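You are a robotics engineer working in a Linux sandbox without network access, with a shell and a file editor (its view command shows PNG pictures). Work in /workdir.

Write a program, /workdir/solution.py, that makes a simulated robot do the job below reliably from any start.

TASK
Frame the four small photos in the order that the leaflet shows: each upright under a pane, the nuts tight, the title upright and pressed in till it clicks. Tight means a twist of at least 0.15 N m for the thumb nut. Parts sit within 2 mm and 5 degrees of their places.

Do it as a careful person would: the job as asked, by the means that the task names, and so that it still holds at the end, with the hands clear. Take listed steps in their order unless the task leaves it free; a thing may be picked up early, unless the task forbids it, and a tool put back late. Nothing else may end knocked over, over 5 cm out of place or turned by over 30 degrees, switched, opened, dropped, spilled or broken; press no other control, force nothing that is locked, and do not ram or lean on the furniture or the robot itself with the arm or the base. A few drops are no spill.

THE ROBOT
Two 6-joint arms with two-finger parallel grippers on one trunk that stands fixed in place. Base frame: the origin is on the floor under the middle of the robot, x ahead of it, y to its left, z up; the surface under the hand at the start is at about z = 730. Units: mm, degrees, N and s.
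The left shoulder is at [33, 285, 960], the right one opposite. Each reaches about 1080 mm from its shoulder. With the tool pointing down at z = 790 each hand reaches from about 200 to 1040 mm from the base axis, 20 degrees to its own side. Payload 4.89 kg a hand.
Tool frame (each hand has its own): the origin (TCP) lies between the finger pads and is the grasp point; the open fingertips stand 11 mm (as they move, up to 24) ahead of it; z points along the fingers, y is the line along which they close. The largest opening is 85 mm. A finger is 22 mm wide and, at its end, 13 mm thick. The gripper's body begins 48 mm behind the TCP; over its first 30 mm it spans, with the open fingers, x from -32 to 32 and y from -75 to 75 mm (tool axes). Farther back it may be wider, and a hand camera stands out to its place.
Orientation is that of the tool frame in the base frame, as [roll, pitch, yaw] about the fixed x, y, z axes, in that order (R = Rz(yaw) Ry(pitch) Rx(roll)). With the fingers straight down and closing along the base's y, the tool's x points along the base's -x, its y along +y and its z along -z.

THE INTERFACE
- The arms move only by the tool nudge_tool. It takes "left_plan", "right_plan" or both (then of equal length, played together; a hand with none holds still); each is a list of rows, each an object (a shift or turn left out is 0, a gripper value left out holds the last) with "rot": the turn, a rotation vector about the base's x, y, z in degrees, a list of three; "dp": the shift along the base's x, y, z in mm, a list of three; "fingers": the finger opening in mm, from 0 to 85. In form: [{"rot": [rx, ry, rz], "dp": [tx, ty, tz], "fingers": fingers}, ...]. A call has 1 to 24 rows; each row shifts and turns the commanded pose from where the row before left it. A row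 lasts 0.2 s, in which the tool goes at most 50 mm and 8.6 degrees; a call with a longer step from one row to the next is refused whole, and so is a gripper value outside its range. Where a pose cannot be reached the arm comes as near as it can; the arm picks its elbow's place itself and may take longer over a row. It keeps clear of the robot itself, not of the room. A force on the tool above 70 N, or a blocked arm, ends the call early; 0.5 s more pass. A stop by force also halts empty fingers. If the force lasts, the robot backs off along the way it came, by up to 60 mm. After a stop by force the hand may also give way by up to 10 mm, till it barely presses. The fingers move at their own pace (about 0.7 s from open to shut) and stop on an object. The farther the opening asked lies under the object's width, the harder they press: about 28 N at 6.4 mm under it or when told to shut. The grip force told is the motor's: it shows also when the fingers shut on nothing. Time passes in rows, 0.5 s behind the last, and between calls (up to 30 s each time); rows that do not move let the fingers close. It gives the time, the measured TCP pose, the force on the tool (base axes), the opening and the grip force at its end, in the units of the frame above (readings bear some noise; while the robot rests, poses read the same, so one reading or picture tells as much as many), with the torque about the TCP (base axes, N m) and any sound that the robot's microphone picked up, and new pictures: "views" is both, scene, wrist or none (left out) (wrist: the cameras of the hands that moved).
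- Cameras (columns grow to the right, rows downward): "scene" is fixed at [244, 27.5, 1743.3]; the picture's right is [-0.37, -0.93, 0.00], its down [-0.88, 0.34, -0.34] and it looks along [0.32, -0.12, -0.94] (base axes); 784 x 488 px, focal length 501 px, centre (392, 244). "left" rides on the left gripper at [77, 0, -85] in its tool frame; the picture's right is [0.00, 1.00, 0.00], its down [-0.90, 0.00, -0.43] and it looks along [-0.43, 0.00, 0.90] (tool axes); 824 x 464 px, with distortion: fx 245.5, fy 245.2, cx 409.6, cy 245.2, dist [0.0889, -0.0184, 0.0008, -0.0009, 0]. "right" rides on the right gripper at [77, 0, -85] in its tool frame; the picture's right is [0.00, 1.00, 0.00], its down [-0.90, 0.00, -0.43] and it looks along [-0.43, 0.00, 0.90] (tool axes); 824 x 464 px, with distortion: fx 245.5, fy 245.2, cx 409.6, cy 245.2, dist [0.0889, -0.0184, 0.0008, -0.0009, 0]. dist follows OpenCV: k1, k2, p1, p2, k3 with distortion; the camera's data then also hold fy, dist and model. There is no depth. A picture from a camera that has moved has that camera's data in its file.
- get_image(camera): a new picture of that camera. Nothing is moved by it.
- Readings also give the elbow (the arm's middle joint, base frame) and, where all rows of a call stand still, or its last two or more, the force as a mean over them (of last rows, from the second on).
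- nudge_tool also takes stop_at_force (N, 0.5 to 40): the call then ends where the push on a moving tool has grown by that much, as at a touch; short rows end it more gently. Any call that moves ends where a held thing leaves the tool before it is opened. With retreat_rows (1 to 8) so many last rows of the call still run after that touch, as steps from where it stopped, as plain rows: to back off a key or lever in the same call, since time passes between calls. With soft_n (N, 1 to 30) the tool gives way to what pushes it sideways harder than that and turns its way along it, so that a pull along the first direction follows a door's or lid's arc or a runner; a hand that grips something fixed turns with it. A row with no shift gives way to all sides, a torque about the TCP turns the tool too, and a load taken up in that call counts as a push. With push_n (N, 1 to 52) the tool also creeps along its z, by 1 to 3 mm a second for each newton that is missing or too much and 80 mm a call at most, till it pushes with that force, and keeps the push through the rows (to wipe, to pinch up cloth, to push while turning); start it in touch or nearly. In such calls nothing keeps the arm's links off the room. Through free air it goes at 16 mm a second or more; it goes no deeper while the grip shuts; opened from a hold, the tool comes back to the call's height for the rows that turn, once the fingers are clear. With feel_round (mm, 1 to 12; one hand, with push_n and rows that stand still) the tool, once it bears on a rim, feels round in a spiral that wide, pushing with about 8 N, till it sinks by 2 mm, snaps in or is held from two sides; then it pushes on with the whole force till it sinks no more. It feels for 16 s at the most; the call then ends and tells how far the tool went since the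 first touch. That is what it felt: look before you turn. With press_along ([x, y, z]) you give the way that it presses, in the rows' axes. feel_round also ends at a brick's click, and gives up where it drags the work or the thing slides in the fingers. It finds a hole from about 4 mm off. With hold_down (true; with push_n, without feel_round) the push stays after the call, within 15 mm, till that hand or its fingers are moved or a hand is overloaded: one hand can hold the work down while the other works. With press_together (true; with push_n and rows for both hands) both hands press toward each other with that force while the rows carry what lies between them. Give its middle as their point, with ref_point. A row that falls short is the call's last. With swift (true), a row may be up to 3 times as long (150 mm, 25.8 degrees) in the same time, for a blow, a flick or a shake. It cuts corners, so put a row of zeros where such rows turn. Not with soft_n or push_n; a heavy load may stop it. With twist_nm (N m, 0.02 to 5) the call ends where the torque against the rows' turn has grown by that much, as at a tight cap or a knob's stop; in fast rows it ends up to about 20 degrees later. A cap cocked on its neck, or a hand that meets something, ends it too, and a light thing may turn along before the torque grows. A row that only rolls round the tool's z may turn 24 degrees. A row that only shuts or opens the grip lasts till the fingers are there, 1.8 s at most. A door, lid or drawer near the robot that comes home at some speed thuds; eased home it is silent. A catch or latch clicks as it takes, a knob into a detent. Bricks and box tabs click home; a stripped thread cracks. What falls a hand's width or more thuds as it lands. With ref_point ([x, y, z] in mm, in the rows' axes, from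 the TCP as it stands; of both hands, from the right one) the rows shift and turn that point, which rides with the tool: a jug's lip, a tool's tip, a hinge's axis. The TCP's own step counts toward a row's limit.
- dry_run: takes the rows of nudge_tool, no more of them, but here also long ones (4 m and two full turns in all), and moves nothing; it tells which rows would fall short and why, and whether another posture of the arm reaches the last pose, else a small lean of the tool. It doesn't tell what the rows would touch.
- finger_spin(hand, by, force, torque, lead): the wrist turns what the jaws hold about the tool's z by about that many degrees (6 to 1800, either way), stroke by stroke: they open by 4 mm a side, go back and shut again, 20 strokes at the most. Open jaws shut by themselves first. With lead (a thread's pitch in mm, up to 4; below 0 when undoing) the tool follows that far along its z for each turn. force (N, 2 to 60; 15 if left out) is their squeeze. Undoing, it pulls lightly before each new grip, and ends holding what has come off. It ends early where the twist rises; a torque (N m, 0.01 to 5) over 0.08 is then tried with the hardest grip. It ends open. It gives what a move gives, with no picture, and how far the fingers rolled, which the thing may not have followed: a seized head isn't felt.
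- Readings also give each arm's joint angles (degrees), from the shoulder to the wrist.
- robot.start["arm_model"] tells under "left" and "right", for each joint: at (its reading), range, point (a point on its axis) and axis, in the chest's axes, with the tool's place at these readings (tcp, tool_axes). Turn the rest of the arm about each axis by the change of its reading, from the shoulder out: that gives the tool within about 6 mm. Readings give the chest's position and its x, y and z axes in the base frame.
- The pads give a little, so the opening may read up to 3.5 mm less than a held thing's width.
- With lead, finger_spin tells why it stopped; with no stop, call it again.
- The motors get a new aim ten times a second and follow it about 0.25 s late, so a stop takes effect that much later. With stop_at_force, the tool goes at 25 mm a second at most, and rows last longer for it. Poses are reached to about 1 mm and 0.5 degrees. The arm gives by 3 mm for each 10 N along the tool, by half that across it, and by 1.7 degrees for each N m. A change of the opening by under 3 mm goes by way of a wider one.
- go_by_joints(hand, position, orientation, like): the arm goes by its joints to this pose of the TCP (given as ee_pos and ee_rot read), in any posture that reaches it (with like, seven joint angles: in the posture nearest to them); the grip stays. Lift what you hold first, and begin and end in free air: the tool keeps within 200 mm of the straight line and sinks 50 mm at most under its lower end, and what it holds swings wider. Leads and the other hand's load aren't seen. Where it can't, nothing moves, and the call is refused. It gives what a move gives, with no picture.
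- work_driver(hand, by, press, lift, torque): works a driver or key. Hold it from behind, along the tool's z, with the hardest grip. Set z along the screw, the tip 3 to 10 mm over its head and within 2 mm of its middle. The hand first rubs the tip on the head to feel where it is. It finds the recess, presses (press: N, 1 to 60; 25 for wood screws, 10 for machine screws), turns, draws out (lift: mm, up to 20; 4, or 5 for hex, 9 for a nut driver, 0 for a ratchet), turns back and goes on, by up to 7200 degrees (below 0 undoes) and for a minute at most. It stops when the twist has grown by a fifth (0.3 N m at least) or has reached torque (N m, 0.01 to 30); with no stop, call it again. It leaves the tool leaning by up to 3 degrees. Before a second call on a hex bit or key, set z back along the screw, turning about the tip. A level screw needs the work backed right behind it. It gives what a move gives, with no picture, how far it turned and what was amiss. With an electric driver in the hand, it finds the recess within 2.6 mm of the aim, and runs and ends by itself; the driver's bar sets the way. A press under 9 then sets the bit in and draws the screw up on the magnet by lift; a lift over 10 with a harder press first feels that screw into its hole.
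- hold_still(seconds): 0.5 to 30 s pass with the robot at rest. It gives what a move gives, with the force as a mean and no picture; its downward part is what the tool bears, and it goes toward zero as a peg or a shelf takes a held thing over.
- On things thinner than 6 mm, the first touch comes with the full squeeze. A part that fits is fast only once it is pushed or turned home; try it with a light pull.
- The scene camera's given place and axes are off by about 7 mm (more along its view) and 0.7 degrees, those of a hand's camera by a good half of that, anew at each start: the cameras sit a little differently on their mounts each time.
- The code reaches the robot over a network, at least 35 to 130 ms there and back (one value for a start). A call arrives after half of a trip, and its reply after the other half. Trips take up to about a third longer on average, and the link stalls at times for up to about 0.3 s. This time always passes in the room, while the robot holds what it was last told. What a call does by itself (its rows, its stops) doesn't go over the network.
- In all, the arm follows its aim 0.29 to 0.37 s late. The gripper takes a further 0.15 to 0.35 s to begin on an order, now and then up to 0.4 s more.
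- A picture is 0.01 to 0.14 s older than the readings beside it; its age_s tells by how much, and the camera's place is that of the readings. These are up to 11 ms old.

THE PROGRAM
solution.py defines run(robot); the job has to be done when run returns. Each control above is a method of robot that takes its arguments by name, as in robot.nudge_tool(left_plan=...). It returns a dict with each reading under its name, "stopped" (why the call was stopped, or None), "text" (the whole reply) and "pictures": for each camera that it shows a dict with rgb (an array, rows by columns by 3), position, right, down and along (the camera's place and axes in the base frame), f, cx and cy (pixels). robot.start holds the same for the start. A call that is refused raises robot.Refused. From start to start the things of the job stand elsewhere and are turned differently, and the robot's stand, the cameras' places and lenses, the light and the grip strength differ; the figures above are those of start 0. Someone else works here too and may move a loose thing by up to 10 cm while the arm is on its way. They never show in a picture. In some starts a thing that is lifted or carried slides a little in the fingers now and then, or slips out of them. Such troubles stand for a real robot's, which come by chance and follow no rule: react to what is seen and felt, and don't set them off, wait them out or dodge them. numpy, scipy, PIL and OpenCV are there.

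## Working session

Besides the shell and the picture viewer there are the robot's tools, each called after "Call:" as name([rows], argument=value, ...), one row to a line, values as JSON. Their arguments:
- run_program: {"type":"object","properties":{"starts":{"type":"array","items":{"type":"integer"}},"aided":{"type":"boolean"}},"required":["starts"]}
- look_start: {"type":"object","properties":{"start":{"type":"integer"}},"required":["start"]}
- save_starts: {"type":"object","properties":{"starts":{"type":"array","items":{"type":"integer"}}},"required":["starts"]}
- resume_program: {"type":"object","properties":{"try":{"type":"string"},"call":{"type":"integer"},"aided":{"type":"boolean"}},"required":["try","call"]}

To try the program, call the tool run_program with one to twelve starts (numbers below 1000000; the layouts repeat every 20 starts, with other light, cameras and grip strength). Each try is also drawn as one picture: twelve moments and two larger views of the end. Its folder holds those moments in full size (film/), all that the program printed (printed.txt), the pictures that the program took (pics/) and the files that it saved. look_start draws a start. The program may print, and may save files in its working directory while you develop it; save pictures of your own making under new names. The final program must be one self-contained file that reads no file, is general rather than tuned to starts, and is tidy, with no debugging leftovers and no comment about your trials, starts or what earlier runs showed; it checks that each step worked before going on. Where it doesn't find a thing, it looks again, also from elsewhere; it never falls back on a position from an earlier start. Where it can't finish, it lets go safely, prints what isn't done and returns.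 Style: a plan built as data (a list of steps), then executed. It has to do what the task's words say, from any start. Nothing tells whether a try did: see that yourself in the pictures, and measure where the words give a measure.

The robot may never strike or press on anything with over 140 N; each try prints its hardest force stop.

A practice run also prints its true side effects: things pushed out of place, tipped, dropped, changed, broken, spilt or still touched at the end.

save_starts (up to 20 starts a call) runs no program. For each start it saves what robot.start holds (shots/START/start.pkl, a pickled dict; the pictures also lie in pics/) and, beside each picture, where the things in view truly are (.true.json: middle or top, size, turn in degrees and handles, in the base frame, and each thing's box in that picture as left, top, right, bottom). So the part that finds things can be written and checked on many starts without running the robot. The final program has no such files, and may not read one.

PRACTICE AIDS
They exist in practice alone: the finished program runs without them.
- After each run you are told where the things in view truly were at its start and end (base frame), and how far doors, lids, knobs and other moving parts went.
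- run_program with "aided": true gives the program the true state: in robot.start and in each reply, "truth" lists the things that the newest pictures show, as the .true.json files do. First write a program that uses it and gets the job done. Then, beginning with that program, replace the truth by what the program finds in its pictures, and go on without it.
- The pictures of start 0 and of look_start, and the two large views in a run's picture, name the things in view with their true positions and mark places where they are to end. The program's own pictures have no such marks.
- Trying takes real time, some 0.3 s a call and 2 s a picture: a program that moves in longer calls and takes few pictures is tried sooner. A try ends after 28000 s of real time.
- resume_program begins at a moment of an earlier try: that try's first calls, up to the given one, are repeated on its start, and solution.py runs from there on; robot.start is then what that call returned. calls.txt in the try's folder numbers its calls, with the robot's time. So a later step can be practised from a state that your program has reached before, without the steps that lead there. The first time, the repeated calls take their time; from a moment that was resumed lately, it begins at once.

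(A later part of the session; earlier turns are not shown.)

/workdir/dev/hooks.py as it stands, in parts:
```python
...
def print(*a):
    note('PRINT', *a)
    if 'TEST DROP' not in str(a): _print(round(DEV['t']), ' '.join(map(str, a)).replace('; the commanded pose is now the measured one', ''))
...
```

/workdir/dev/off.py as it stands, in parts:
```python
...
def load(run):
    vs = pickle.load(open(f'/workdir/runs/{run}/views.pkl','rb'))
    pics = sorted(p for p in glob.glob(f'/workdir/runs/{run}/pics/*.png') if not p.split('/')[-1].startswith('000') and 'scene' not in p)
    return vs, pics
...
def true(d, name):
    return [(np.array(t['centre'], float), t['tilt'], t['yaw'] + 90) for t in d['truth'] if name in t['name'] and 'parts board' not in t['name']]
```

```bash
cd /workdir; ls runs | tail -30; cat dev/off.py dev/mont.py dev/cr2.py; grep -v '      \. ' runs/016_start132/notes.txt | awk '$1>=900' | cut -c1-200 | head -120
```

```text
013_start63
013_start64
013_start66
013_start67
013_start68
013_start70
013_start71
013_start73
014_start82
014_start83
014_start89
014_start92
014_start98
014_start99
015_start101
015_start102
015_start104
015_start105
015_start108
015_start109
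015_start112
015_start118
016_start121
016_start123
016_start125
016_start127
016_start130
016_start132
016_start136
016_start138
"""offline Job built from a run's saved views"""
import sys, pickle, glob, cv2, numpy as np, importlib.util, types
src = open('/workdir/dev/see.py').read() + open('/workdir/dev/act.py').read()
exec(compile(src, 'sol', 'exec'))
np.set_printoptions(precision=1, suppress=True, linewidth=200)
def load(run):
    vs = pickle.load(open(f'/workdir/runs/{run}/views.pkl','rb'))
    pics = sorted(p for p in glob.glob(f'/workdir/runs/{run}/pics/*.png') if not p.split('/')[-1].startswith('000') and 'scene' not in p)
    return vs, pics
def view(vs, pics, k):
    d = vs[k]; rgb = cv2.imread(pics[k])[..., ::-1]
    pic = dict(rgb=rgb, f=d['focal'][0], fy=d['focal'][1], cx=d['centre'][0]+.5, cy=d['centre'][1]+.5, dist=d['dist'])
    mount = [e['mount'] for e in vs if e['h'] == d['h']][-1]
    return View(pic, d['hand'] @ TURNED_OVER, mount, d['opening'])
class R:
    start = {h + k: v for h in ('left', 'right') for k, v in (('_ee_rot', [180, 0, 180]), ('_ee_pos', [500, 0, 1000]), ('_width', 85))}
def job(vs, k):
    j = Job(R, make_plan()); d = vs[k]
    j.tray = vs[-1]['tray']
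    for n, (T, lost, mounted) in d['known'].items():
        p = j.parts[n]; p.own_pose, p.lost, p.mounted = T, lost, mounted
    j.back.layers = d['layers']
    return j
def true(d, name):
    return [(np.array(t['centre'], float), t['tilt'], t['yaw'] + 90) for t in d['truth'] if name in t['name'] and 'parts board' not in t['name']]
"""mont.py run:k[:kind] ...  -> /tmp/v.png"""
import sys; sys.path.insert(0,'/workdir/dev')
from show import *
ims=[]; cache={}
for a in sys.argv[1:]:
    run,k,*kind=a.split(':'); kind=kind[0] if kind else None
    if run not in cache: cache[run]=load(run)
    v,d=view(*cache[run],int(k))
    Ts=truth(d,kind) if kind else []
    if d['held'] and kind and kind not in d['held'][0]: v.hide_part(next(k for k in SIZE if k in d['held'][0]), d['hand']@d['held'][1])
    if not kind: v.free[:]=1
    im=draw(v,kind,min(Ts,key=lambda T: apart(T,d['hand'])) if Ts else None,1,filled=layers(d))
    cv2.putText(im,a,(5,455),0,0.6,(0,255,255),2); ims.append(im)
if len(ims)%2: ims.append(ims[0]*0)
cv2.imwrite('/tmp/v.png',np.vstack([np.hstack(ims[i:i+2]) for i in range(0,len(ims),2)]))
"""cr2.py kind half run:k ... zoomed crops"""
import sys; sys.path.insert(0,'/workdir/dev')
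from show import *
kind, half = sys.argv[1], float(sys.argv[2]); ims=[]; cache={}
for a in sys.argv[3:]:
    run,k=a.split(':')
    if run not in cache: cache[run]=load(run)
    v, d = view(*cache[run], int(k))
    ts=[t for t in d['truth'] if kind in t['name'] and 'parts board' not in t['name']]
    t=min(ts,key=lambda t:norm(np.array(t['centre'][:2])-d['hand'][:2,3]))
    c=v.project(np.array([t['centre']],float))[0]; r=half*245/norm(np.array(t['centre'])-v.camera[:3,3])
    M=np.array([[r/200,0,c[0]-r],[0,r/200,c[1]-r]])
    im=cv2.warpAffine(v.rgb,M,(400,400),flags=cv2.INTER_CUBIC|cv2.WARP_INVERSE_MAP).clip(0,255).astype(np.uint8)[...,::-1].copy()
    cv2.putText(im,f"{a[4:]} t{t['tilt']}",(5,392),0,0.6,(0,255,255),2); ims.append(im)
while len(ims)%4: ims.append(ims[0]*0)
cv2.imwrite('/tmp/v.png', np.vstack([np.hstack(ims[i:i+4]) for i in range(0, len(ims), 4)]))
 901.8   took nut 3 left held [  0.6   0.  -19.9] y0.0 t68.0 direct False cost 235.28
 908.9 PRINT nut 3: TEST DROP
 918.6     look 121
 920.1     look 122
 920.1     fit inspect front [699.6  -9.2 761.5] y-0.4 t0.3 moved [ 0.  -0.1  0.1] agree 0.89 sight 0.98 err [-0.4 -0.2 -0.5] yaw -0.4 truetilt 0
 920.1     fit inspect front [699.6  -9.2 761.5] y-0.4 t0.3 moved [ 0.  -0.1  8.1] agree 0.89 sight 0.98 err [-0.4 -0.2 -0.5] yaw -0.4 truetilt 0
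 920.1     fit inspect front [699.6  -9.2 761.5] y-0.4 t0.3 moved [ 0.  -0.1 -7.9] agree 0.89 sight 0.98 err [-0.4 -0.2 -0.5] yaw -0.4 truetilt 0
 920.1     fit grounded front [699.6  -9.1 761.3] y-0.4 t0.0 moved [0.  0.1 0. ] agree 0.9 sight 0.97 err [-0.4 -0.1 -0.7] yaw -0.4 truetilt 0
 920.1   inspect front right True [699.6  -9.1 761.3] y-0.4 t0.0
 929.0     look 123
 930.6     look 124
 930.6   search nut 3 [628.9 122.8 742.8] y0.0 t0.0 err [ 4.9  0.8 -7.2] yaw -84.0 truetilt 90
 934.3     look 125
 935.8     look 126
 935.8     fit_nut [623.6 122.7 751.2] y91.3 t85.5 0.67 1.0 err [-0.4  0.7  1.2] yaw 7.3 truetilt 90
 935.8   inspect nut 3 left True [623.6 122.7 751.2] y91.3 t90.0
 969.8     look 127
 971.3     look 128
 971.3     fit inspect front [699.5  -9.2 761.6] y-0.5 t0.3 moved [-0.1 -0.1  0.2] agree 0.89 sight 0.97 err [-0.5 -0.2 -0.4] yaw -0.5 truetilt 0
 971.3     fit inspect front [699.5  -9.2 761.6] y-0.5 t0.3 moved [-0.1 -0.1  8.2] agree 0.89 sight 0.97 err [-0.5 -0.2 -0.4] yaw -0.5 truetilt 0
 971.3     fit inspect front [699.5  -9.2 761.6] y-0.5 t0.3 moved [-0.1 -0.1 -7.8] agree 0.89 sight 0.97 err [-0.5 -0.2 -0.4] yaw -0.5 truetilt 0
 971.3     fit grounded front [699.5  -9.2 761.3] y-0.5 t0.0 moved [0.  0.1 0. ] agree 0.89 sight 0.97 err [-0.5 -0.2 -0.7] yaw -0.5 truetilt 0
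 971.3   inspect front right True [699.5  -9.2 761.3] y-0.5 t0.0
 971.3 PRINT drew out nut 3 [594.2 105.7 751.2] y91.3 t90.0
 975.6     look 129
 977.1     look 130
 977.1     fit_nut [598.1 112.4 751.7] y10.6 t51.5 0.11 1.0 err [-18.9   4.4   7.7] yaw -54.4 truetilt 180
 977.1   inspect nut 3 right False [594.2 105.7 751.2] y91.3 t90.0
 987.6     look 131
 989.1     look 132
 989.1   search nut 3 [615.1 108.1 742.8] y0.0 t0.0 err [-1.9  0.1 -1.2] yaw -65.0 truetilt 180
 992.7     look 133
 994.2     look 134
 994.2     fit_nut [617.5 107.6 743.5] y-163.3 t4.6 0.9 1.0 err [ 0.5 -0.4 -0.5] yaw 131.7 truetilt 180
 994.2     fit grounded nut [617.6 107.6 743.3] y-131.6 t0.0 moved [ 0.1 -0.1 -0. ] agree 0.66 sight 1.0 err [ 0.6 -0.4 -0.7] yaw 163.4 truetilt 180
 994.2   inspect nut 3 left True [617.6 107.6 743.3] y-131.6 t0.0
1005.7   took nut 3 left held [ -0.2   0.  -20.3] y0.0 t0.2 direct True cost 18.69
1009.7 PRINT nut 3: TEST DROP
1021.1     look 135
1022.5     look 136
1022.5     fit inspect front [699.3  -9.1 761.5] y-0.5 t0.3 moved [-0.2  0.   0.1] agree 0.89 sight 0.98 err [-0.7 -0.1 -0.5] yaw -0.5 truetilt 0
1022.5     fit inspect front [699.3  -9.1 761.5] y-0.5 t0.3 moved [-0.2  0.   8.1] agree 0.89 sight 0.98 err [-0.7 -0.1 -0.5] yaw -0.5 truetilt 0
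1022.5     fit inspect front [699.3  -9.1 761.5] y-0.5 t0.3 moved [-0.2  0.  -7.9] agree 0.89 sight 0.98 err [-0.7 -0.1 -0.5] yaw -0.5 truetilt 0
1022.5     fit grounded front [699.3  -9.  761.3] y-0.5 t0.0 moved [0.  0.1 0. ] agree 0.9 sight 0.98 err [-0.7 -0.  -0.7] yaw -0.5 truetilt 0
1022.5   inspect front right True [699.3  -9.  761.3] y-0.5 t0.0
1031.7     look 137
1033.4     look 138
1033.4   search nut 3 [617.4 108.4 742.8] y0.0 t0.0 err [ 0.4  0.4 -1.2] yaw -63.0 truetilt 180
1036.4     look 139
1037.9     look 140
1037.9     fit_nut [617.8 108.1 742.9] y-168.4 t5.4 0.85 1.0 err [ 0.8  0.1 -1.1] yaw 128.6 truetilt 180
1037.9     fit grounded nut [617.6 108.1 743.3] y-137.7 t0.0 moved [-0.2  0.  -0. ] agree 0.69 sight 1.0 err [ 0.6  0.1 -0.7] yaw 159.3 truetilt 180
1037.9   inspect nut 3 left True [617.6 108.1 743.3] y-137.7 t0.0
1050.0   took nut 3 left held [  0.1   0.  -20.1] y0.0 t0.0 direct True cost 18.46
1054.1     look 141
1054.1     fit check_seat nut [647.2 137.8 788. ] y-5.0 t1.5 moved [ 0.1 -0.2 -0.3] agree 0.82 sight 0.69 err [ 1.2 -0.2 -1. ] yaw -68.0 truetilt 180
1054.1     fit check_seat nut [647.  137.8 788.2] y-2.0 t0.1 moved [-0.1 -0.2 -0. ] agree 0.82 sight 0.65 err [ 1.  -0.2 -0.8] yaw -65.0 truetilt 180
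1054.1   seat True [  0.1   0.  -20.1] y0.0 t0.0
1054.1     fit track front [700.1  -8.2 761.3] y-0.4 t0.0 moved [ 0.8  0.8 -0. ] agree 0.67 sight 0.43 err [ 0.1  0.8 -0.7] yaw -0.4 truetilt 0
1054.1   fetched; home hand [647.9 139.9 791.4] y-0.5 t0.0
1058.8 PRINT nut 3: the nut 3 does not go in
1070.8   set down [562.5 119.9 743.6] y0.3 t0.2
1079.5     look 142
1081.0     look 143
1081.0     fit inspect front [699.7  -8.9 761.4] y-0.5 t0.4 moved [-0.1 -0.5  0. ] agree 0.89 sight 0.97 err [-0.3  0.1 -0.6] yaw -0.5 truetilt 0
1081.0     fit inspect front [699.7  -8.9 761.4] y-0.5 t0.4 moved [-0.1 -0.5  8. ] agree 0.89 sight 0.97 err [-0.3  0.1 -0.6] yaw -0.5 truetilt 0
1081.0     fit inspect front [699.7  -8.9 761.4] y-0.5 t0.4 moved [-0.1 -0.5 -8. ] agree 0.89 sight 0.97 err [-0.3  0.1 -0.6] yaw -0.5 truetilt 0
1081.0     fit grounded front [699.7  -8.8 761.4] y-0.5 t0.0 moved [0.  0.1 0. ] agree 0.9 sight 0.97 err [-0.3  0.2 -0.6] yaw -0.5 truetilt 0
1081.0   inspect front right True [699.7  -8.8 761.4] y-0.5 t0.0
1083.7     look 144
1085.2     look 145
1085.2     fit_nut [563.2 120.3 742.3] y-119.2 t3.8 0.91 1.0 err [ 1.2  0.3 -1.7] yaw 177.8 truetilt 180
1085.2     fit grounded nut [562.7 120.1 743.3] y-99.1 t0.0 moved [-0.5 -0.2 -0. ] agree 0.89 sight 1.0 err [ 0.7  0.1 -0.7] yaw -162.1 truetilt 180
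1085.2   inspect nut 3 right True [562.7 120.1 743.3] y-99.1 t0.0
1095.3   took nut 3 right held [  0.3   0.  -20.8] y0.0 t0.0 direct True cost 18.98
1099.8     look 146
1099.8     fit check_seat nut [646.9 138.7 789.9] y-1.1 t4.0 moved [ 0.1 -0.2 -0. ] agree 0.79 sight 0.69 err [-0.1 -0.3 -1.1] yaw -64.1 truetilt 180
1099.8     fit check_seat nut [646.8 138.8 789.9] y-4.0 t0.1 moved [ 0.1 -0.1 -0. ] agree 0.79 sight 0.69 err [-0.2 -0.2 -1.1] yaw -67.0 truetilt 180
1099.8   seat True [  0.3   0.  -20.8] y0.0 t0.0
1099.8     fit track front [699.5  -8.9 761.4] y-0.5 t0.0 moved [-0.2 -0.  -0. ] agree 0.69 sight 0.37 err [-0.5  0.1 -0.6] yaw -0.5 truetilt 0
1099.8   fetched; home hand [647.5 139.6 792.1] y-0.5 t0.0
1104.5 PRINT nut 3: the nut 3 does not go in
1116.7   set down [562.5 119.9 743.6] y0.3 t0.2
1119.0     look 147
1120.5     look 148
1120.5     fit inspect front [699.7  -9.2 761.5] y-0.4 t0.3 moved [ 0.1 -0.3  0.1] agree 0.89 sight 0.97 err [-0.3 -0.2 -0.5] yaw -0.4 truetilt 0
1120.5     fit inspect front [699.7  -9.2 761.5] y-0.4 t0.3 moved [ 0.1 -0.3  8.1] agree 0.89 sight 0.97 err [-0.3 -0.2 -0.5] yaw -0.4 truetilt 0
1120.5     fit inspect front [699.7  -9.2 761.5] y-0.4 t0.3 moved [ 0.1 -0.3 -7.9] agree 0.89 sight 0.97 err [-0.3 -0.2 -0.5] yaw -0.4 truetilt 0
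1120.5     fit grounded front [699.7  -9.1 761.4] y-0.4 t0.0 moved [0.  0.1 0. ] agree 0.9 sight 0.97 err [-0.3 -0.1 -0.6] yaw -0.4 truetilt 0
1120.5   inspect front right True [699.7  -9.1 761.4] y-0.4 t0.0
1123.2     look 149
1124.6     look 150
1124.6     fit_nut [563.4 120.4 742.4] y-124.1 t4.3 0.91 1.0 err [ 0.4  0.4 -1.6] yaw 172.9 truetilt 180
1124.6     fit grounded nut [563.  120.2 743.3] y-104.4 t0.0 moved [-0.4 -0.2 -0. ] agree 0.88 sight 1.0 err [-0.   0.2 -0.7] yaw -167.4 truetilt 180
1124.6   inspect nut 3 right True [563.  120.2 743.3] y-104.4 t0.0
1134.2   took nut 3 right held [ -1.4   0.  -20.6] y0.0 t0.1 direct True cost 18.31
1138.6     look 151
1138.6     fit check_seat nut [647.9 139.5 788.8] y-0.8 t4.9 moved [ 0.  -0.2  0.2] agree 0.81 sight 0.69 err [-0.1 -0.5 -0.2] yaw -63.8 truetilt 180
1138.6     fit check_seat nut [648.  139.7 788.6] y2.7 t0.1 moved [ 0.1 -0.1 -0. ] agree 0.75 sight 0.67 err [-0.  -0.3 -0.4] yaw -60.3 truetilt 180
1138.6   seat True [ -1.4   0.  -20.6] y0.0 t0.1
1138.6     fit track front [700.3  -8.9 761.4] y-0.3 t0.0 moved [0.5 0.2 0. ] agree 0.69 sight 0.37 err [ 0.3  0.1 -0.6] yaw -0.3 truetilt 0
1138.6   fetched; home hand [649.3 139.3 791.9] y-0.4 t0.1
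1143.3 PRINT nut 3: the nut 3 does not go in
1155.3   set down [562.5 119.9 743.6] y0.3 t0.2
1157.6     look 152
1159.0     look 153
1159.0     fit inspect front [699.5  -9.4 761.6] y-0.4 t0.2 moved [-0.3 -0.3  0.3] agree 0.89 sight 0.97 err [-0.5 -0.4 -0.4] yaw -0.4 truetilt 0
1159.0     fit inspect front [699.5  -9.4 761.6] y-0.4 t0.2 moved [-0.3 -0.3  8.3] agree 0.89 sight 0.97 err [-0.5 -0.4 -0.4] yaw -0.4 truetilt 0
1159.0     fit inspect front [699.5  -9.4 761.6] y-0.4 t0.2 moved [-0.3 -0.3 -7.7] agree 0.89 sight 0.97 err [-0.5 -0.4 -0.4] yaw -0.4 truetilt 0
1159.0     fit grounded front [699.5  -9.3 761.4] y-0.4 t0.0 moved [0.  0.1 0. ] agree 0.89 sight 0.97 err [-0.5 -0.3 -0.6] yaw -0.4 truetilt 0
1159.0   inspect front right True [699.5  -9.3 761.4] y-0.4 t0.0
1161.6     look 154
1163.1     look 155
1163.1     fit_nut [562.4 118.7 743.6] y-109.4 t5.1 0.94 1.0 err [ 0.4 -0.3 -0.4] yaw -173.4 truetilt 180
1163.1     fit grounded nut [562.5 118.7 743.3] y-85.3 t0.0 moved [ 0.1 -0.1  0. ] agree 0.83 sight 1.0 err [ 0.5 -0.3 -0.7] yaw -149.3 truetilt 180
1163.1   inspect nut 3 right True [562.5 118.7 743.3] y-85.3 t0.0
1172.8   took nut 3 right held [  0.5   0.  -20.6] y0.0 t0.0 direct True cost 18.83
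1177.2     look 156
1177.2     fit check_seat nut [645.2 139.9 789.5] y-0.5 t1.8 moved [ 0.2  0.  -0.2] agree 0.85 sight 0.69 err [ 0.2 -0.1 -0.5] yaw -63.5 truetilt 180
1177.2     fit check_seat nut [645.1 139.9 789.6] y0.2 t0.1 moved [ 0.  0. -0.] agree 0.85 sight 0.67 err [ 0.1 -0.1 -0.4] yaw -62.8 truetilt 180
```

```bash
cd /workdir; python - <<'E'
import json,glob
for s in range(20):
    f=glob.glob(f'shots/{s}/pics/*scene.true.json')
    if not f: print(s,'none'); continue
    d=json.load(open(f[0]))
    L=d if isinstance(d,list) else d.get('things',d)
    print(s,[(t['name'],t['tilt'],[round(c) for c in t['centre']]) for t in L if t.get('tilt',0)>3])
E
```

```text
0 [('thumb nut', 32, [637, 359, 739])]
1 [('thumb nut', 43, [806, 323, 740]), ('title plate', 19, [795, -269, 745])]
2 [('thumb nut', 40, [544, 426, 740]), ('thumb nut', 33, [795, 508, 740])]
3 [('thumb nut', 36, [637, 413, 740])]
4 [('thumb nut', 53, [724, 405, 741]), ('thumb nut', 33, [801, 408, 740])]
5 [('thumb nut', 29, [875, 410, 739]), ('thumb nut', 34, [921, 408, 740])]
6 []
7 [('thumb nut', 31, [849, 509, 739])]
8 [('thumb nut', 30, [900, 337, 739]), ('thumb nut', 29, [900, 233, 739])]
9 [('title plate', 14, [883, -432, 744])]
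10 [('thumb nut', 35, [852, 178, 740])]
11 []
12 [('thumb nut', 39, [805, -69, 740]), ('thumb nut', 36, [606, 392, 740]), ('thumb nut', 90, [436, 332, 741])]
13 [('thumb nut', 52, [794, 136, 741])]
14 [('thumb nut', 44, [446, 289, 740])]
15 [('thumb nut', 53, [545, 183, 741]), ('thumb nut', 33, [585, 358, 740])]
16 [('thumb nut', 36, [391, 282, 740])]
17 [('thumb nut', 48, [498, 167, 741]), ('thumb nut', 37, [859, 252, 740])]
18 [('thumb nut', 40, [904, 165, 740]), ('thumb nut', 90, [910, 121, 741])]
19 []
```

```bash
cd /workdir; awk '$1>=1054 && $1<=1071' runs/016_start132/notes.txt | cut -c1-260; echo; sed -n 610,620p runs/016_start132/calls.txt | cut -c1-200; cat runs/016_start132/printed.txt | cut -c1-200 | tail -20
```

```text
1054.1       . 586 l nudge_ 3 [29.8 31.4  0.1] []  -> [647.  138.  808.3] [-179.9    0.   179.4] F [-0.1 -0.2  0.6] w 21.8   
1054.1     look 141
1054.1     fit check_seat nut [647.2 137.8 788. ] y-5.0 t1.5 moved [ 0.1 -0.2 -0.3] agree 0.82 sight 0.69 err [ 1.2 -0.2 -1. ] yaw -68.0 truetilt 180
1054.1     fit check_seat nut [647.  137.8 788.2] y-2.0 t0.1 moved [-0.1 -0.2 -0. ] agree 0.82 sight 0.65 err [ 1.  -0.2 -0.8] yaw -65.0 truetilt 180
1054.1   seat True [  0.1   0.  -20.1] y0.0 t0.0
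1054.1     fit track front [700.1  -8.2 761.3] y-0.4 t0.0 moved [ 0.8  0.8 -0. ] agree 0.67 sight 0.43 err [ 0.1  0.8 -0.7] yaw -0.4 truetilt 0
1054.1   fetched; home hand [647.9 139.9 791.4] y-0.5 t0.0
1055.5       . 588 l nudge_ 2 [ 0.6  0.8 -5.8] []  -> [648.  139.4 802. ] [-179.9    0.   179.4] F [0.  0.2 0.3] w 21.8   
1058.8       . 589 l nudge_ 13 [ -0.    0.1 -12. ] [] {'stop_at_force': 4} -> [648.6 140.3 791.9] [-179.9   -0.1  179.4] F [-0.5  0.2  0.6] w 21.8   
1058.8 PRINT nut 3: the nut 3 does not go in
1059.9       . 590 l nudge_ 2 [ 0.   0.  18.3] []  -> [647.6 140.5 809.6] [-179.9    0.   179.4] F [ 0.6 -0.1 -0.9] w 21.8   
1061.9       . 591 l nudge_ 4 [-85.4 -20.2  -0. ] []  -> [562.2 120.2 810.2] [-179.8   -0.1  179.9] F [ 0.1 -1.5  0. ] w 21.8   
1064.0       . 592 l nudge_ 7 [  0.1  -0.1 -33.9] [] {'stop_at_force': 5} -> [563.1 120.2 776.3] [-179.8   -0.1  179.9] F [-0.1 -0.1 -0.3] w 21.8   
1068.0       . 593 l nudge_ 17 [  0.   0. -16.] [] {'stop_at_force': 3} -> [563.  120.2 763.4] [-179.8   -0.1  179.9] F [ 0.2 -0.4 -0.6] w 21.8 stopped in r  
1069.3       . 594 l nudge_ 1 [0 0 0] [29]  -> [563.  120.2 763.4] [-179.8   -0.1  179.9] F [-0.3  0.2 -0.9] w 29.7   
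1070.8       . 595 l nudge_ 4 [ 0.   0.  45.9] []  -> [563.3 120.  810.1] [-179.8   -0.1  179.9] F [-0.3 -0.1  0.2] w 29.7   
1070.8   set down [562.5 119.9 743.6] y0.3 t0.2

610 1095.3 s nudge_tool
611 1096.8 s nudge_tool
612 1098.2 s nudge_tool
613 1099.8 s nudge_tool
614 1099.9 s get_image
615 1101.2 s nudge_tool
616 1104.5 s nudge_tool
617 1105.6 s nudge_tool
618 1107.5 s nudge_tool
619 1109.6 s nudge_tool
620 1113.8 s nudge_tool
971 drew out nut 3 [594.2 105.7 751.2] y91.3 t90.0
1059 nut 3: the nut 3 does not go in
1104 nut 3: the nut 3 does not go in
1143 nut 3: the nut 3 does not go in
1182 nut 3: the nut 3 does not go in
1221 nut 3: the nut 3 does not go in
1260 nut 3: the nut 3 does not go in
1300 nut 3: the nut 3 does not go in
1339 nut 3: the nut 3 does not go in
1339 Not done: nut 3, nut 4, title
1356 end; drops 6 feels 3 cpu 148 pics 177
```

```bash
cd /workdir; cp solution.py dev/last_dev_build.py; cat > solution.py <<'E'
def run(robot):
    def p(r):
        print({k: r[k] for k in ('t','right_ee_pos','right_wrist_force','right_width','stopped') if k in r}, r.get('heard'), r.get('fingers rolled'))
    p(robot.start)
    p(robot.nudge_tool(right_plan=[{'dp':[0,0,-1]}]*6, stop_at_force=4))
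    r = robot.finger_spin(hand='right', by=400, lead=1.0, torque=0.25); p(r); print(r['text'][:600])
    r = robot.nudge_tool(right_plan=[{'dp':[0,0,10]}]*3, views='wrist'); p(r)
    print([t for t in r.get('truth',[]) if 'nut' in t['name']])
E
```

```text
(no output)
```

Call:
resume_program(try="016_start132", call=616, aided=true)

```text
start 132: the program ran to its end; ended at 1100 s after 3 calls; force stops 0; side effects: none; picture: runs/017_start132/film.png
truly, at the start (base frame, mm): pocketed back board middle [705.0, -15.0, 757.0], turned -90.0 degrees; small poppy photo middle [622.0, 320.0, 751.0], turned -86.0 degrees; acrylic pane middle [514.0, -350.0, 751.0], turned -93.0 degrees; small beach photo middle [512.0, 225.0, 751.0], turned -89.0 degrees; acrylic pane middle [514.0, -255.0, 751.0], turned -91.0 degrees; small autumn photo middle [622.0, 225.0, 751.0], turned -92.0 degrees; acrylic pane middle [624.0, -350.0, 751.0], turned -89.0 degrees; small snow photo middle [512.0, 320.0, 751.0], turned -95.0 degrees; acrylic pane middle [624.0, -255.0, 751.0], turned -87.0 degrees; four-window front middle [528.0, -15.0, 754.0], turned -90.0 degrees; thumb nut middle [754.0, 341.0, 744.0], turned 65.0 degrees; thumb nut middle [805.0, -69.0, 740.0], turned -173.0 degrees; thumb nut middle [606.0, 392.0, 740.0], turned -170.0 degrees; thumb nut middle [436.0, 332.0, 741.0], turned 86.0 degrees; title plate middle [785.0, -298.0, 745.0], turned -61.0 degrees; seasons frame parts board middle [623.0, -15.0, 739.0], turned -90.0 degrees
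truly, at the end (base frame, mm): pocketed back board middle [792.0, -31.0, 757.0], turned -107.0 degrees; small poppy photo middle [829.0, 71.0, 751.0], turned -107.0 degrees; acrylic pane middle [808.0, 2.0, 755.0], turned -107.0 degrees; small beach photo middle [808.0, 2.0, 751.0], turned -107.0 degrees; acrylic pane middle [762.0, -135.0, 757.0], turned -107.0 degrees; small autumn photo middle [788.0, -67.0, 751.0], turned -107.0 degrees; acrylic pane middle [788.0, -67.0, 755.0], turned -107.0 degrees; small snow photo middle [767.0, -136.0, 751.0], turned -107.0 degrees; acrylic pane middle [829.0, 70.0, 755.0], turned -107.0 degrees; four-window front middle [752.0, -93.0, 774.0], turned -103.0 degrees; thumb nut middle [646.0, -158.0, 744.0], turned -34.0 degrees; thumb nut middle [846.0, -93.0, 741.0], turned -107.0 degrees; thumb nut middle [606.0, 393.0, 740.0], turned -170.0 degrees; thumb nut middle [436.0, 332.0, 741.0], turned 86.0 degrees; title plate middle [785.0, -298.0, 745.0], turned -61.0 degrees; seasons frame parts board middle [623.0, -15.0, 739.0], turned -90.0 degrees
{'t': 1094.5, 'right_ee_pos': [652.5, 138.9, 800.7], 'right_wrist_force': [0.3, -0.2, 0.2], 'right_width': 11.4, 'stopped': None} None None
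{'t': 1096.4, 'right_ee_pos': [652.2, 138.7, 794.0], 'right_wrist_force': [0.9, 0.4, -0.2], 'right_width': 11.4, 'stopped': None} None None
{'t': 1098.9, 'right_ee_pos': [652.2, 138.7, 794.1], 'right_wrist_force': [0.1, 0.2, 0.2], 'right_width': 0.1, 'stopped': 'the jaws are shut, and hold nothing'} None 0.0
t: 1098.9
left_ee_pos: [448.2, 518.6, 1000.1]
left_ee_rot: [-179.8, -0.7, -80.0]
left_wrist_force: [0.9, 0.0, -0.1]
left_mean force: [-0.06, 0.04, -0.09]
left_moment: [-0.02, -0.01, 0.02]
left_width: 29.4
left_finger_force: 0.0
left_joint angles: [-34.3, -12.5, 0.0, 122.2, 109.6, 89.3, 65.7]
left_elbow: [-10.9, 360.5, 1378.0]
right_ee_pos: [652.2, 138.7, 794.1]
right_ee_rot: [179.6, -0.2, 179.4]
right_wrist_force: [0.1, 0.2, 0.2]
right_mean force: [-0.05, -0.07, 0.12]
right_moment: [0.01, 0.0, -0.02]
right_width: 0.1
right_finger_force: 31.0
right_joint angles: [33.7, 55.0, 0.0, 60.2, 115.3, 8
{'t': 1100.2, 'right_ee_pos': [652.1, 137.8, 823.1], 'right_wrist_force': [-0.7, 0.2, 0.5], 'right_width': 0.1, 'stopped': None} None None
[{'name': 'thumb nut', 'centre': [646.0, -158.0, 744.0], 'size': [22.0, 22.0, 10.0], 'yaw': -34.0, 'tilt': 0, 'foot_top_z': [739.0, 749.0]}, {'name': 'thumb nut', 'centre': [846.0, -93.0, 741.0], 'size': [22.0, 22.0, 10.0], 'yaw': -107.0, 'tilt': 90, 'foot_top_z': [726.0, 756.0]}, {'name': 'thumb nut', 'centre': [606.0, 393.0, 740.0], 'size': [22.0, 22.0, 10.0], 'yaw': -170.0, 'tilt': 34, 'foot_top_z': [728.0, 751.0]}, {'name': 'thumb nut', 'centre': [436.0, 332.0, 741.0], 'size': [22.0, 22.0, 10.0], 'yaw': 86.0, 'tilt': 90, 'foot_top_z': [727.0, 755.0]}]
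```

```bash
cd /workdir/dev; cat show.py | head -70; python cr2.py title 55 016_start121:96 016_start121:97 016_start121:98 016_start121:99; grep -v '      \. ' ../runs/016_start121/notes.txt | grep -n -A40 'STEP title' | cut -c1-190 | head -70
```

```text
"""show.py RUN LOOK kind [out]: draws model edges of a part at its true pose and the found edges"""
import sys, pickle, glob, json, cv2, numpy as np
sys.path.insert(0,'/workdir/dev')
from see import *
def load(run):
    vs = pickle.load(open(f'/workdir/runs/{run}/views.pkl','rb'))
    pics = sorted(p for p in glob.glob(f'/workdir/runs/{run}/pics/*.png') if not p.split('/')[-1].startswith('000') and 'scene' not in p)
    return vs, pics
def view(vs, pics, k):
    d = vs[k]; rgb = cv2.imread(pics[k])[..., ::-1]
    pic = dict(rgb=rgb, f=d['focal'][0], fy=d['focal'][1], cx=d['centre'][0]+.5, cy=d['centre'][1]+.5, dist=d['dist'])
    v = View(pic, d['hand'] @ TURNED_OVER, d['mount'], d['opening'])
    return v, d
def truth(d, name):
    out = []
    for t in d['truth']:
        if name in t['name'] and 'parts board' not in t['name']:
            c = np.array(t['centre'], float)
            if name == 'back': c[2] -= 9.5
            out.append(flat(*c, t['yaw'] + 90))
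    return out
def layers(d):
    B = truth(d, 'back')
    if not B: return [0]*4
    cards = truth(d, 'photo') + truth(d, 'pane')
    return [sum(apart(B[0] @ flat(*p, 0), C) < 4 and C[2,3] < 757 for C in cards) for p in POCKETS]
def tilts(d, name): return [t['tilt'] for t in d['truth'] if name in t['name'] and 'parts board' not in t['name']]
def prep(vs, pics, k, but=None):
    v, d = view(vs, pics, k)
    if d['held'] and (but is None or but not in d['held'][0]): v.hide_part(next(k for k in SIZE if k in d['held'][0]), d['hand'] @ d['held'][1])
    return v, d
class P:
    def __init__(s, kind, filled=0): s.kind = kind; s.layers = filled or [0]*4; s.name = kind
def draw(v, kind, T, S=2, reach=2.5, filled=0):
    im = np.ascontiguousarray(cv2.resize(v.rgb.astype(np.uint8), None, fx=S, fy=S, interpolation=cv2.INTER_CUBIC)[..., ::-1])
    m = cv2.resize(v.free, None, fx=S, fy=S, interpolation=cv2.INTER_NEAREST) == 0
    im[m] = im[m] * 0.7 + np.array([40,0,40])
    if T is not None:
        p, uv, n, w, _ = find_edges(v, P(kind, filled), T, reach)
        for a, b, ww in zip(v.project(carry(T, p)), uv, w):
            cv2.circle(im, tuple(((a + .5) * S).astype(int)), 1, (255, 0, 0), -1)
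            cv2.circle(im, tuple(((b + .5) * S).astype(int)), 1, (0, int(255*ww), int(255*(1-ww))), -1)
    return im
if __name__ == '__main__':
    vs, pics = load(sys.argv[1])
    ims = []
    for k in sys.argv[2].split(','):
        v, d = view(vs, pics, int(k))
        kind = sys.argv[3] if len(sys.argv) > 3 else None
        Ts = truth(d, kind) if kind else []
        if d['held'] and kind and kind not in d['held'][0]:
            v.hide_part(next(k for k in SIZE if k in d['held'][0]), d['hand'] @ d['held'][1])
        S = 2 if ',' not in sys.argv[2] else 1
        ims.append(draw(v, kind, min(Ts, key=lambda T: apart(T, d['hand'])) if Ts else None, S, filled=layers(d)))
    if len(ims) > 1:
        if len(ims) % 2: ims.append(ims[0] * 0)
        ims = [np.hstack(ims[i:i+2]) for i in range(0, len(ims), 2)]
    cv2.imwrite('/tmp/v.png', np.vstack(ims))
356: 739.0 STEP title
357- 748.4     look 94
358- 749.8     look 95
359- 749.8     fit inspect title [ 796.8 -269.   744.4] y40.4 t19.6 moved [-1.5  2.2 10.2] agree 1.0 sight 1.0 err [ 0.8 -0.   0.4] yaw 2.4 truetilt 18
360- 749.8     fit inspect title [ 791.4 -274.4  747.1] y41.6 t54.4 moved [-7.  -3.2 20.9] agree 0.82 sight 1.0 err [-4.6 -5.4  3.1] yaw 3.6 truetilt 18
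361- 749.8     fit inspect title [ 796.8 -269.   744.4] y40.4 t19.6 moved [-1.5  2.2  2.2] agree 1.0 sight 1.0 err [ 0.8 -0.   0.4] yaw 2.4 truetilt 18
362- 749.8   inspect title right True [ 796.8 -269.   744.4] y40.4 t19.6
363- 762.0   took title right held [ -0.5   0.  -25.6] y90.0 t1.1 direct True cost 37.51
364- 768.7 PRINT title: TEST DROP
365- 778.3     look 96
366- 779.6     look 97
367- 779.6     fit inspect front [706.6  39.7 761.1] y-0.9 t0.6 moved [0.2 0.1 0.1] agree 0.83 sight 0.98 err [-0.4 -0.3 -0.9] yaw 0.1 truetilt 0
368- 779.6     fit inspect front [706.6  39.7 761.1] y-0.9 t0.6 moved [0.2 0.1 8.1] agree 0.83 sight 0.98 err [-0.4 -0.3 -0.9] yaw 0.1 truetilt 0
369- 779.6     fit inspect front [706.6  39.7 761.1] y-0.9 t0.6 moved [ 0.2  0.1 -7.9] agree 0.83 sight 0.98 err [-0.4 -0.3 -0.9] yaw 0.1 truetilt 0
370- 779.6     fit grounded front [706.6  39.7 761. ] y-0.8 t0.0 moved [0. 0. 0.] agree 0.82 sight 0.98 err [-0.4 -0.3 -1. ] yaw 0.2 truetilt 0
371- 779.6   inspect front left True [706.6  39.7 761. ] y-0.8 t0.0
372- 788.8     look 98
373- 790.1     look 99
374- 790.1   search title [650.7  27.9 768.4] y-179.6 t36.0 err [-64.3 163.9   3.4] yaw 169.4 truetilt 95
375- 794.5     look 100
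376- 795.9     look 101
377- 795.9     fit inspect title [650.3  28.1 756.9] y178.8 t29.8 moved [ -0.4   0.1 -11.5] agree 0.71 sight 1.0 err [-64.7 164.1  -8.1] yaw 167.8 truetilt 95
378- 795.9     fit inspect title [650.6  29.2 756.9] y178.8 t32.0 moved [-0.1  1.3 -3.5] agree 0.69 sight 1.0 err [-64.4 165.2  -8.1] yaw 167.8 truetilt 95
379- 795.9     fit inspect title [638.4   9.7 795.2] y179.2 t56.4 moved [-12.3 -18.3  18.8] agree 0.55 sight 1.0 err [-76.6 145.7  30.2] yaw 168.2 truetilt 95
380- 795.9   inspect title right False [650.7  27.9 768.4] y-179.6 t36.0
381- 806.0     look 102
382- 808.2     look 103
383- 808.2   search title [642.2  32.6 770. ] y178.4 t27.1 err [-72.8 168.6   5. ] yaw 167.4 truetilt 95
384- 816.6     look 104
385- 818.0     look 105
386- 818.0     fit inspect title [645.5  38.4 759.4] y179.4 t22.5 moved [  3.3   5.8 -10.6] agree 0.64 sight 1.0 err [-69.5 174.4  -5.6] yaw 168.4 truetilt 95
387- 818.0     fit inspect title [645.5  38.  759.3] y179.3 t22.5 moved [ 3.3  5.4 -2.6] agree 0.64 sight 1.0 err [-69.5 174.   -5.7] yaw 168.3 truetilt 95
388- 818.0     fit inspect title [645.5  37.6 759.4] y179.4 t22.5 moved [  3.3   5.  -18.6] agree 0.64 sight 1.0 err [-69.5 173.6  -5.6] yaw 168.4 truetilt 95
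389- 818.0   inspect title left False [642.2  32.6 770. ] y178.4 t27.1
390- 821.5     look 106
391- 822.9     look 107
392- 822.9   search title [642.3  43.3 769.6] y-0.9 t25.2 err [-72.7 179.3   4.6] yaw -11.9 truetilt 95
393- 831.1     look 108
394- 832.5     look 109
395- 832.5     fit inspect title [645.8  43.7 759.1] y-0.8 t22.1 moved [  3.5   0.4 -10.5] agree 0.64 sight 1.0 err [-69.2 179.7  -5.9] yaw -11.8 truetilt 95
396- 832.5     fit inspect title [645.7  43.8 759.2] y-0.9 t22.3 moved [ 3.5  0.5 -2.4] agree 0.64 sight 1.0 err [-69.3 179.8  -5.8] yaw -11.9 truetilt 95
```

View /tmp/v.png

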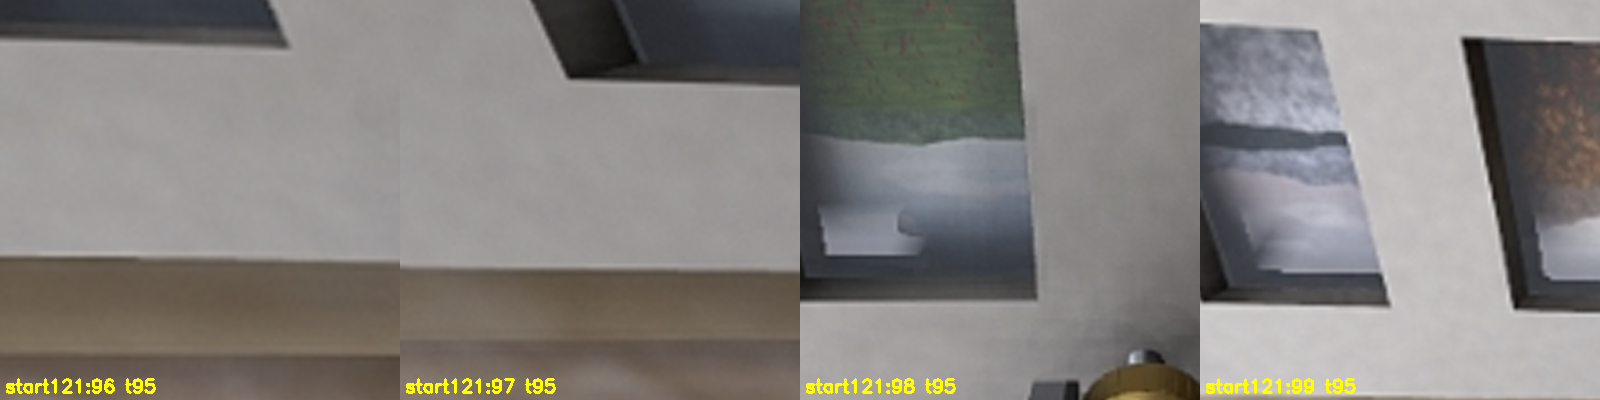

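```bash
cd /workdir/dev; ls ../runs/016_start121/pics | wc -l; python - <<'E'
import pickle
vs=pickle.load(open('/workdir/runs/016_start121/views.pkl','rb')); print(len(vs))
for k in (95,96,98,99,-1): print([t for t in vs[k]['truth'] if 'title' in t['name']])
E
ls ../runs/016_start121/pics | head -8;  ls ../runs/016_start121/pics | tail -4; python mont.py 016_start121:95 016_start121:96 016_start121:98 016_start121:99
```

```text
722
358
[{'name': 'title plate', 'centre': [796.0, -269.0, 744.0], 'size': [70.0, 16.0, 12.0], 'yaw': -52.0, 'tilt': 18, 'foot_top_z': [730.0, 759.0]}]
[{'name': 'title plate', 'centre': [715.0, -136.0, 765.0], 'size': [70.0, 16.0, 12.0], 'yaw': -79.0, 'tilt': 95, 'foot_top_z': [738.0, 792.0]}]
[{'name': 'title plate', 'centre': [715.0, -136.0, 765.0], 'size': [70.0, 16.0, 12.0], 'yaw': -79.0, 'tilt': 95, 'foot_top_z': [738.0, 792.0]}]
[{'name': 'title plate', 'centre': [715.0, -136.0, 765.0], 'size': [70.0, 16.0, 12.0], 'yaw': -79.0, 'tilt': 95, 'foot_top_z': [738.0, 792.0]}]
[{'name': 'title plate', 'centre': [715.0, -136.0, 765.0], 'size': [70.0, 16.0, 12.0], 'yaw': -79.0, 'tilt': 95, 'foot_top_z': [738.0, 792.0]}]
000_left.json
000_left.png
000_right.json
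000_right.png
000_scene.json
000_scene.png
005_left.json
005_left.png
996_left.json
996_left.png
998_left.json
998_left.png
```

View /tmp/v.png

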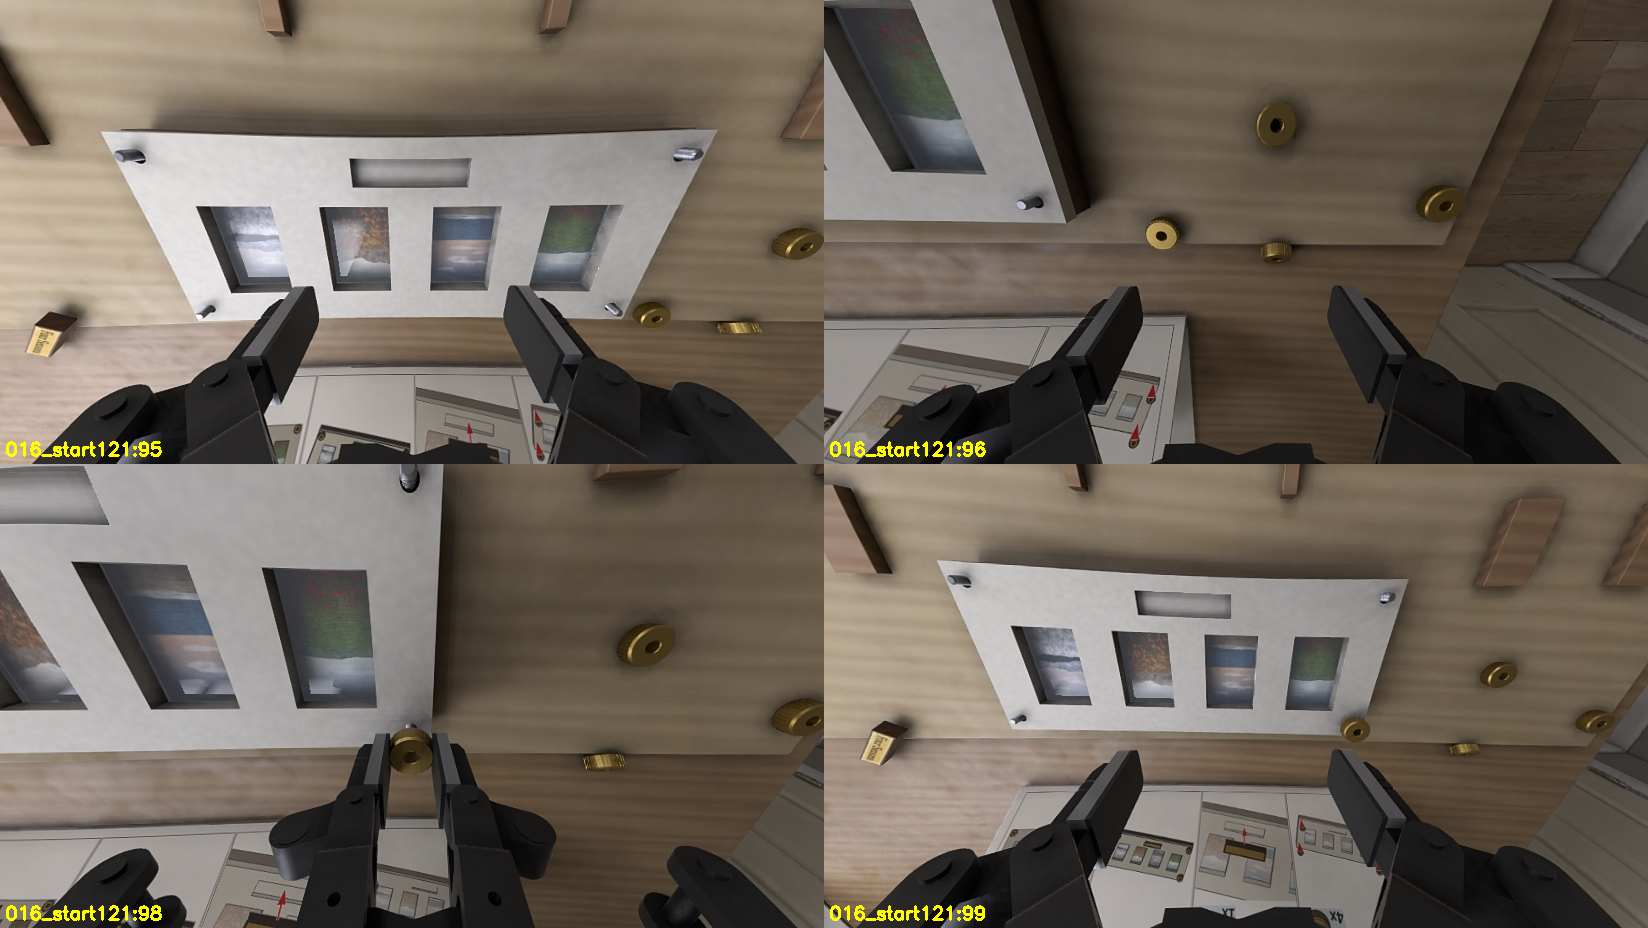

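```bash
cd /workdir/dev; sed -i "s#and 'scene' not in p)#and 'scene' not in p), key=lambda p: int(p.split('/')[-1].split('_')[0]))#; s#pics = sorted(p for p#pics = sorted((p for p#" show.py off.py; grep -n 'pics = sorted' show.py off.py | cut -c1-120; python cr2.py title 55 016_start121:94 016_start121:95 016_start121:96 016_start121:97 016_start121:98 016_start121:99 016_start121:102 016_start121:103
```

```text
show.py:7:    pics = sorted((p for p in glob.glob(f'/workdir/runs/{run}/pics/*.png') if not p.split('/')[-1].startswith(
off.py:8:    pics = sorted((p for p in glob.glob(f'/workdir/runs/{run}/pics/*.png') if not p.split('/')[-1].startswith('
```

View /tmp/v.png

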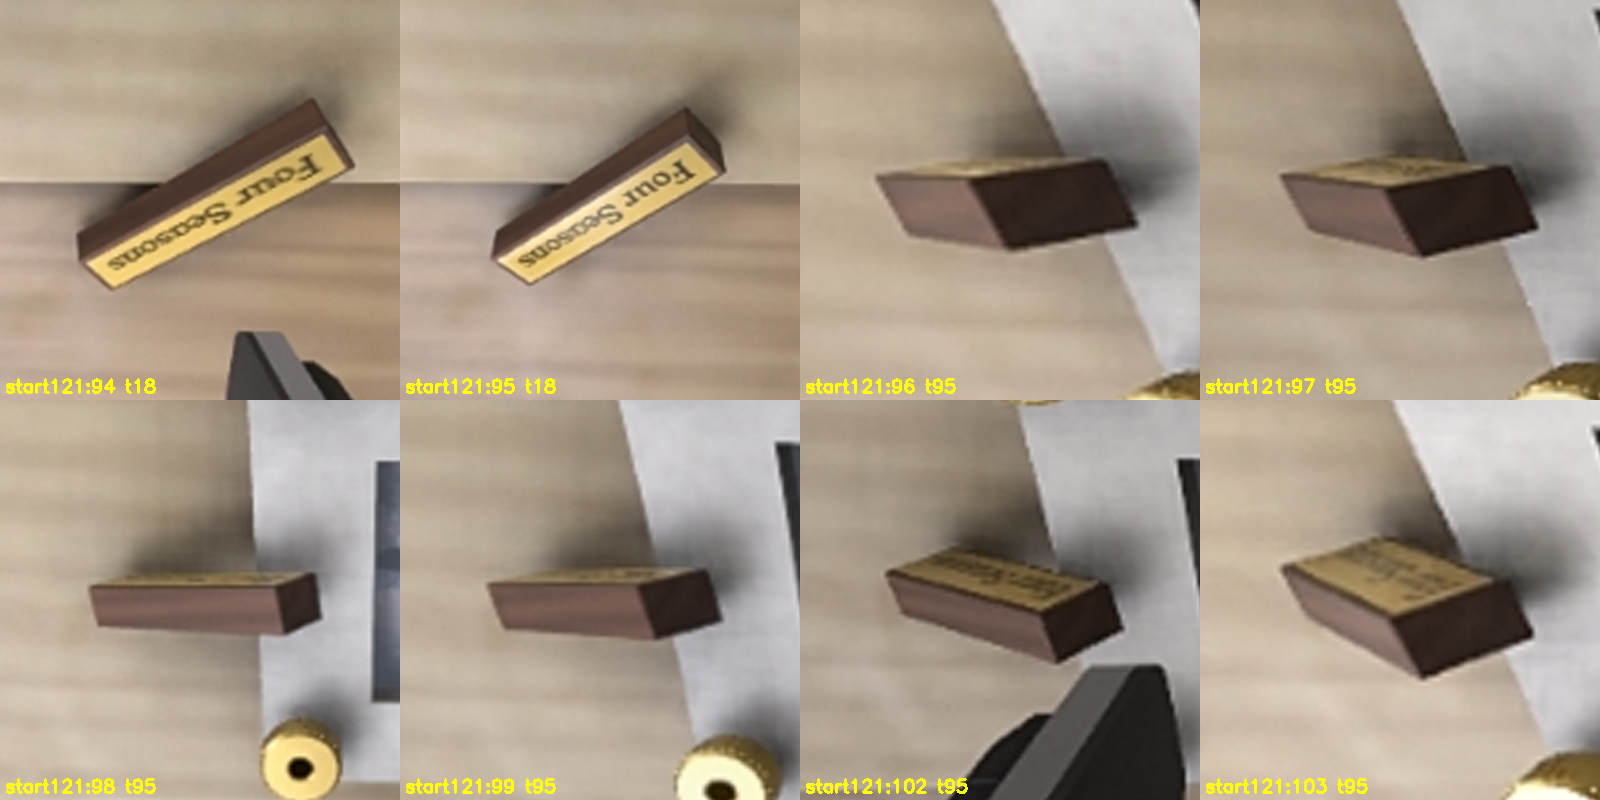

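```bash
cd /workdir/dev; grep -v '      \. ' ../runs/016_start125/notes.txt | grep -A28 'look 80$' | grep -v 'inspect front' | cut -c1-190; python cr2.py nut 30 016_start125:82 016_start125:83 016_start125:84 016_start125:85 016_start125:86 016_start125:87 016_start125:88 016_start125:89
```

```text
 765.1     look 80
 766.6     look 81
 766.6   search nut 1 [774.7 -75.5 743.3] y0.0 t0.0 err [ 0.7  0.5 -0.7] yaw 131.0 truetilt 180
 770.7     look 82
 772.1     look 83
 772.1     fit_nut [774.2 -76.  743.3] y-139.2 t8.0 0.84 1.0 err [ 0.2 -0.  -0.7] yaw -8.2 truetilt 180
 772.1     fit grounded nut [773.8 -76.3 743.9] y-109.4 t0.0 moved [-0.4 -0.3 -0. ] agree 0.5 sight 1.0 err [-0.2 -0.3 -0.1] yaw 21.6 truetilt 180
 772.1   inspect nut 1 right True [773.8 -76.3 743.9] y-109.4 t0.0
 788.4     look 84
 789.8     look 85
 789.8     fit_nut [773.4 -75.5 744.7] y-60.0 t10.6 0.58 1.0 err [-0.6  0.5  0.7] yaw 71.0 truetilt 180
 789.8   inspect nut 1 left False [773.8 -76.3 743.9] y-109.4 t0.0
 801.3     look 86
 802.9     look 87
 802.9   search nut 1 [773.2 -76.3 743.3] y0.0 t0.0 err [-0.8 -0.3 -0.7] yaw 131.0 truetilt 180
 816.0     look 88
 817.4     look 89
 817.4     fit_nut [772.8 -75.8 743.6] y-7.0 t4.5 0.56 1.0 err [-1.2  0.2 -0.4] yaw 124.0 truetilt 180
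 817.4   inspect nut 1 left False [773.2 -76.3 743.3] y0.0 t0.0
 828.9     look 90
 830.2     look 91
 832.3     look 92
 833.9     look 93
 843.3     look 94
 844.8     look 95
 853.0     look 96
 854.4     look 97
 863.0     look 98
 864.4     look 99
```

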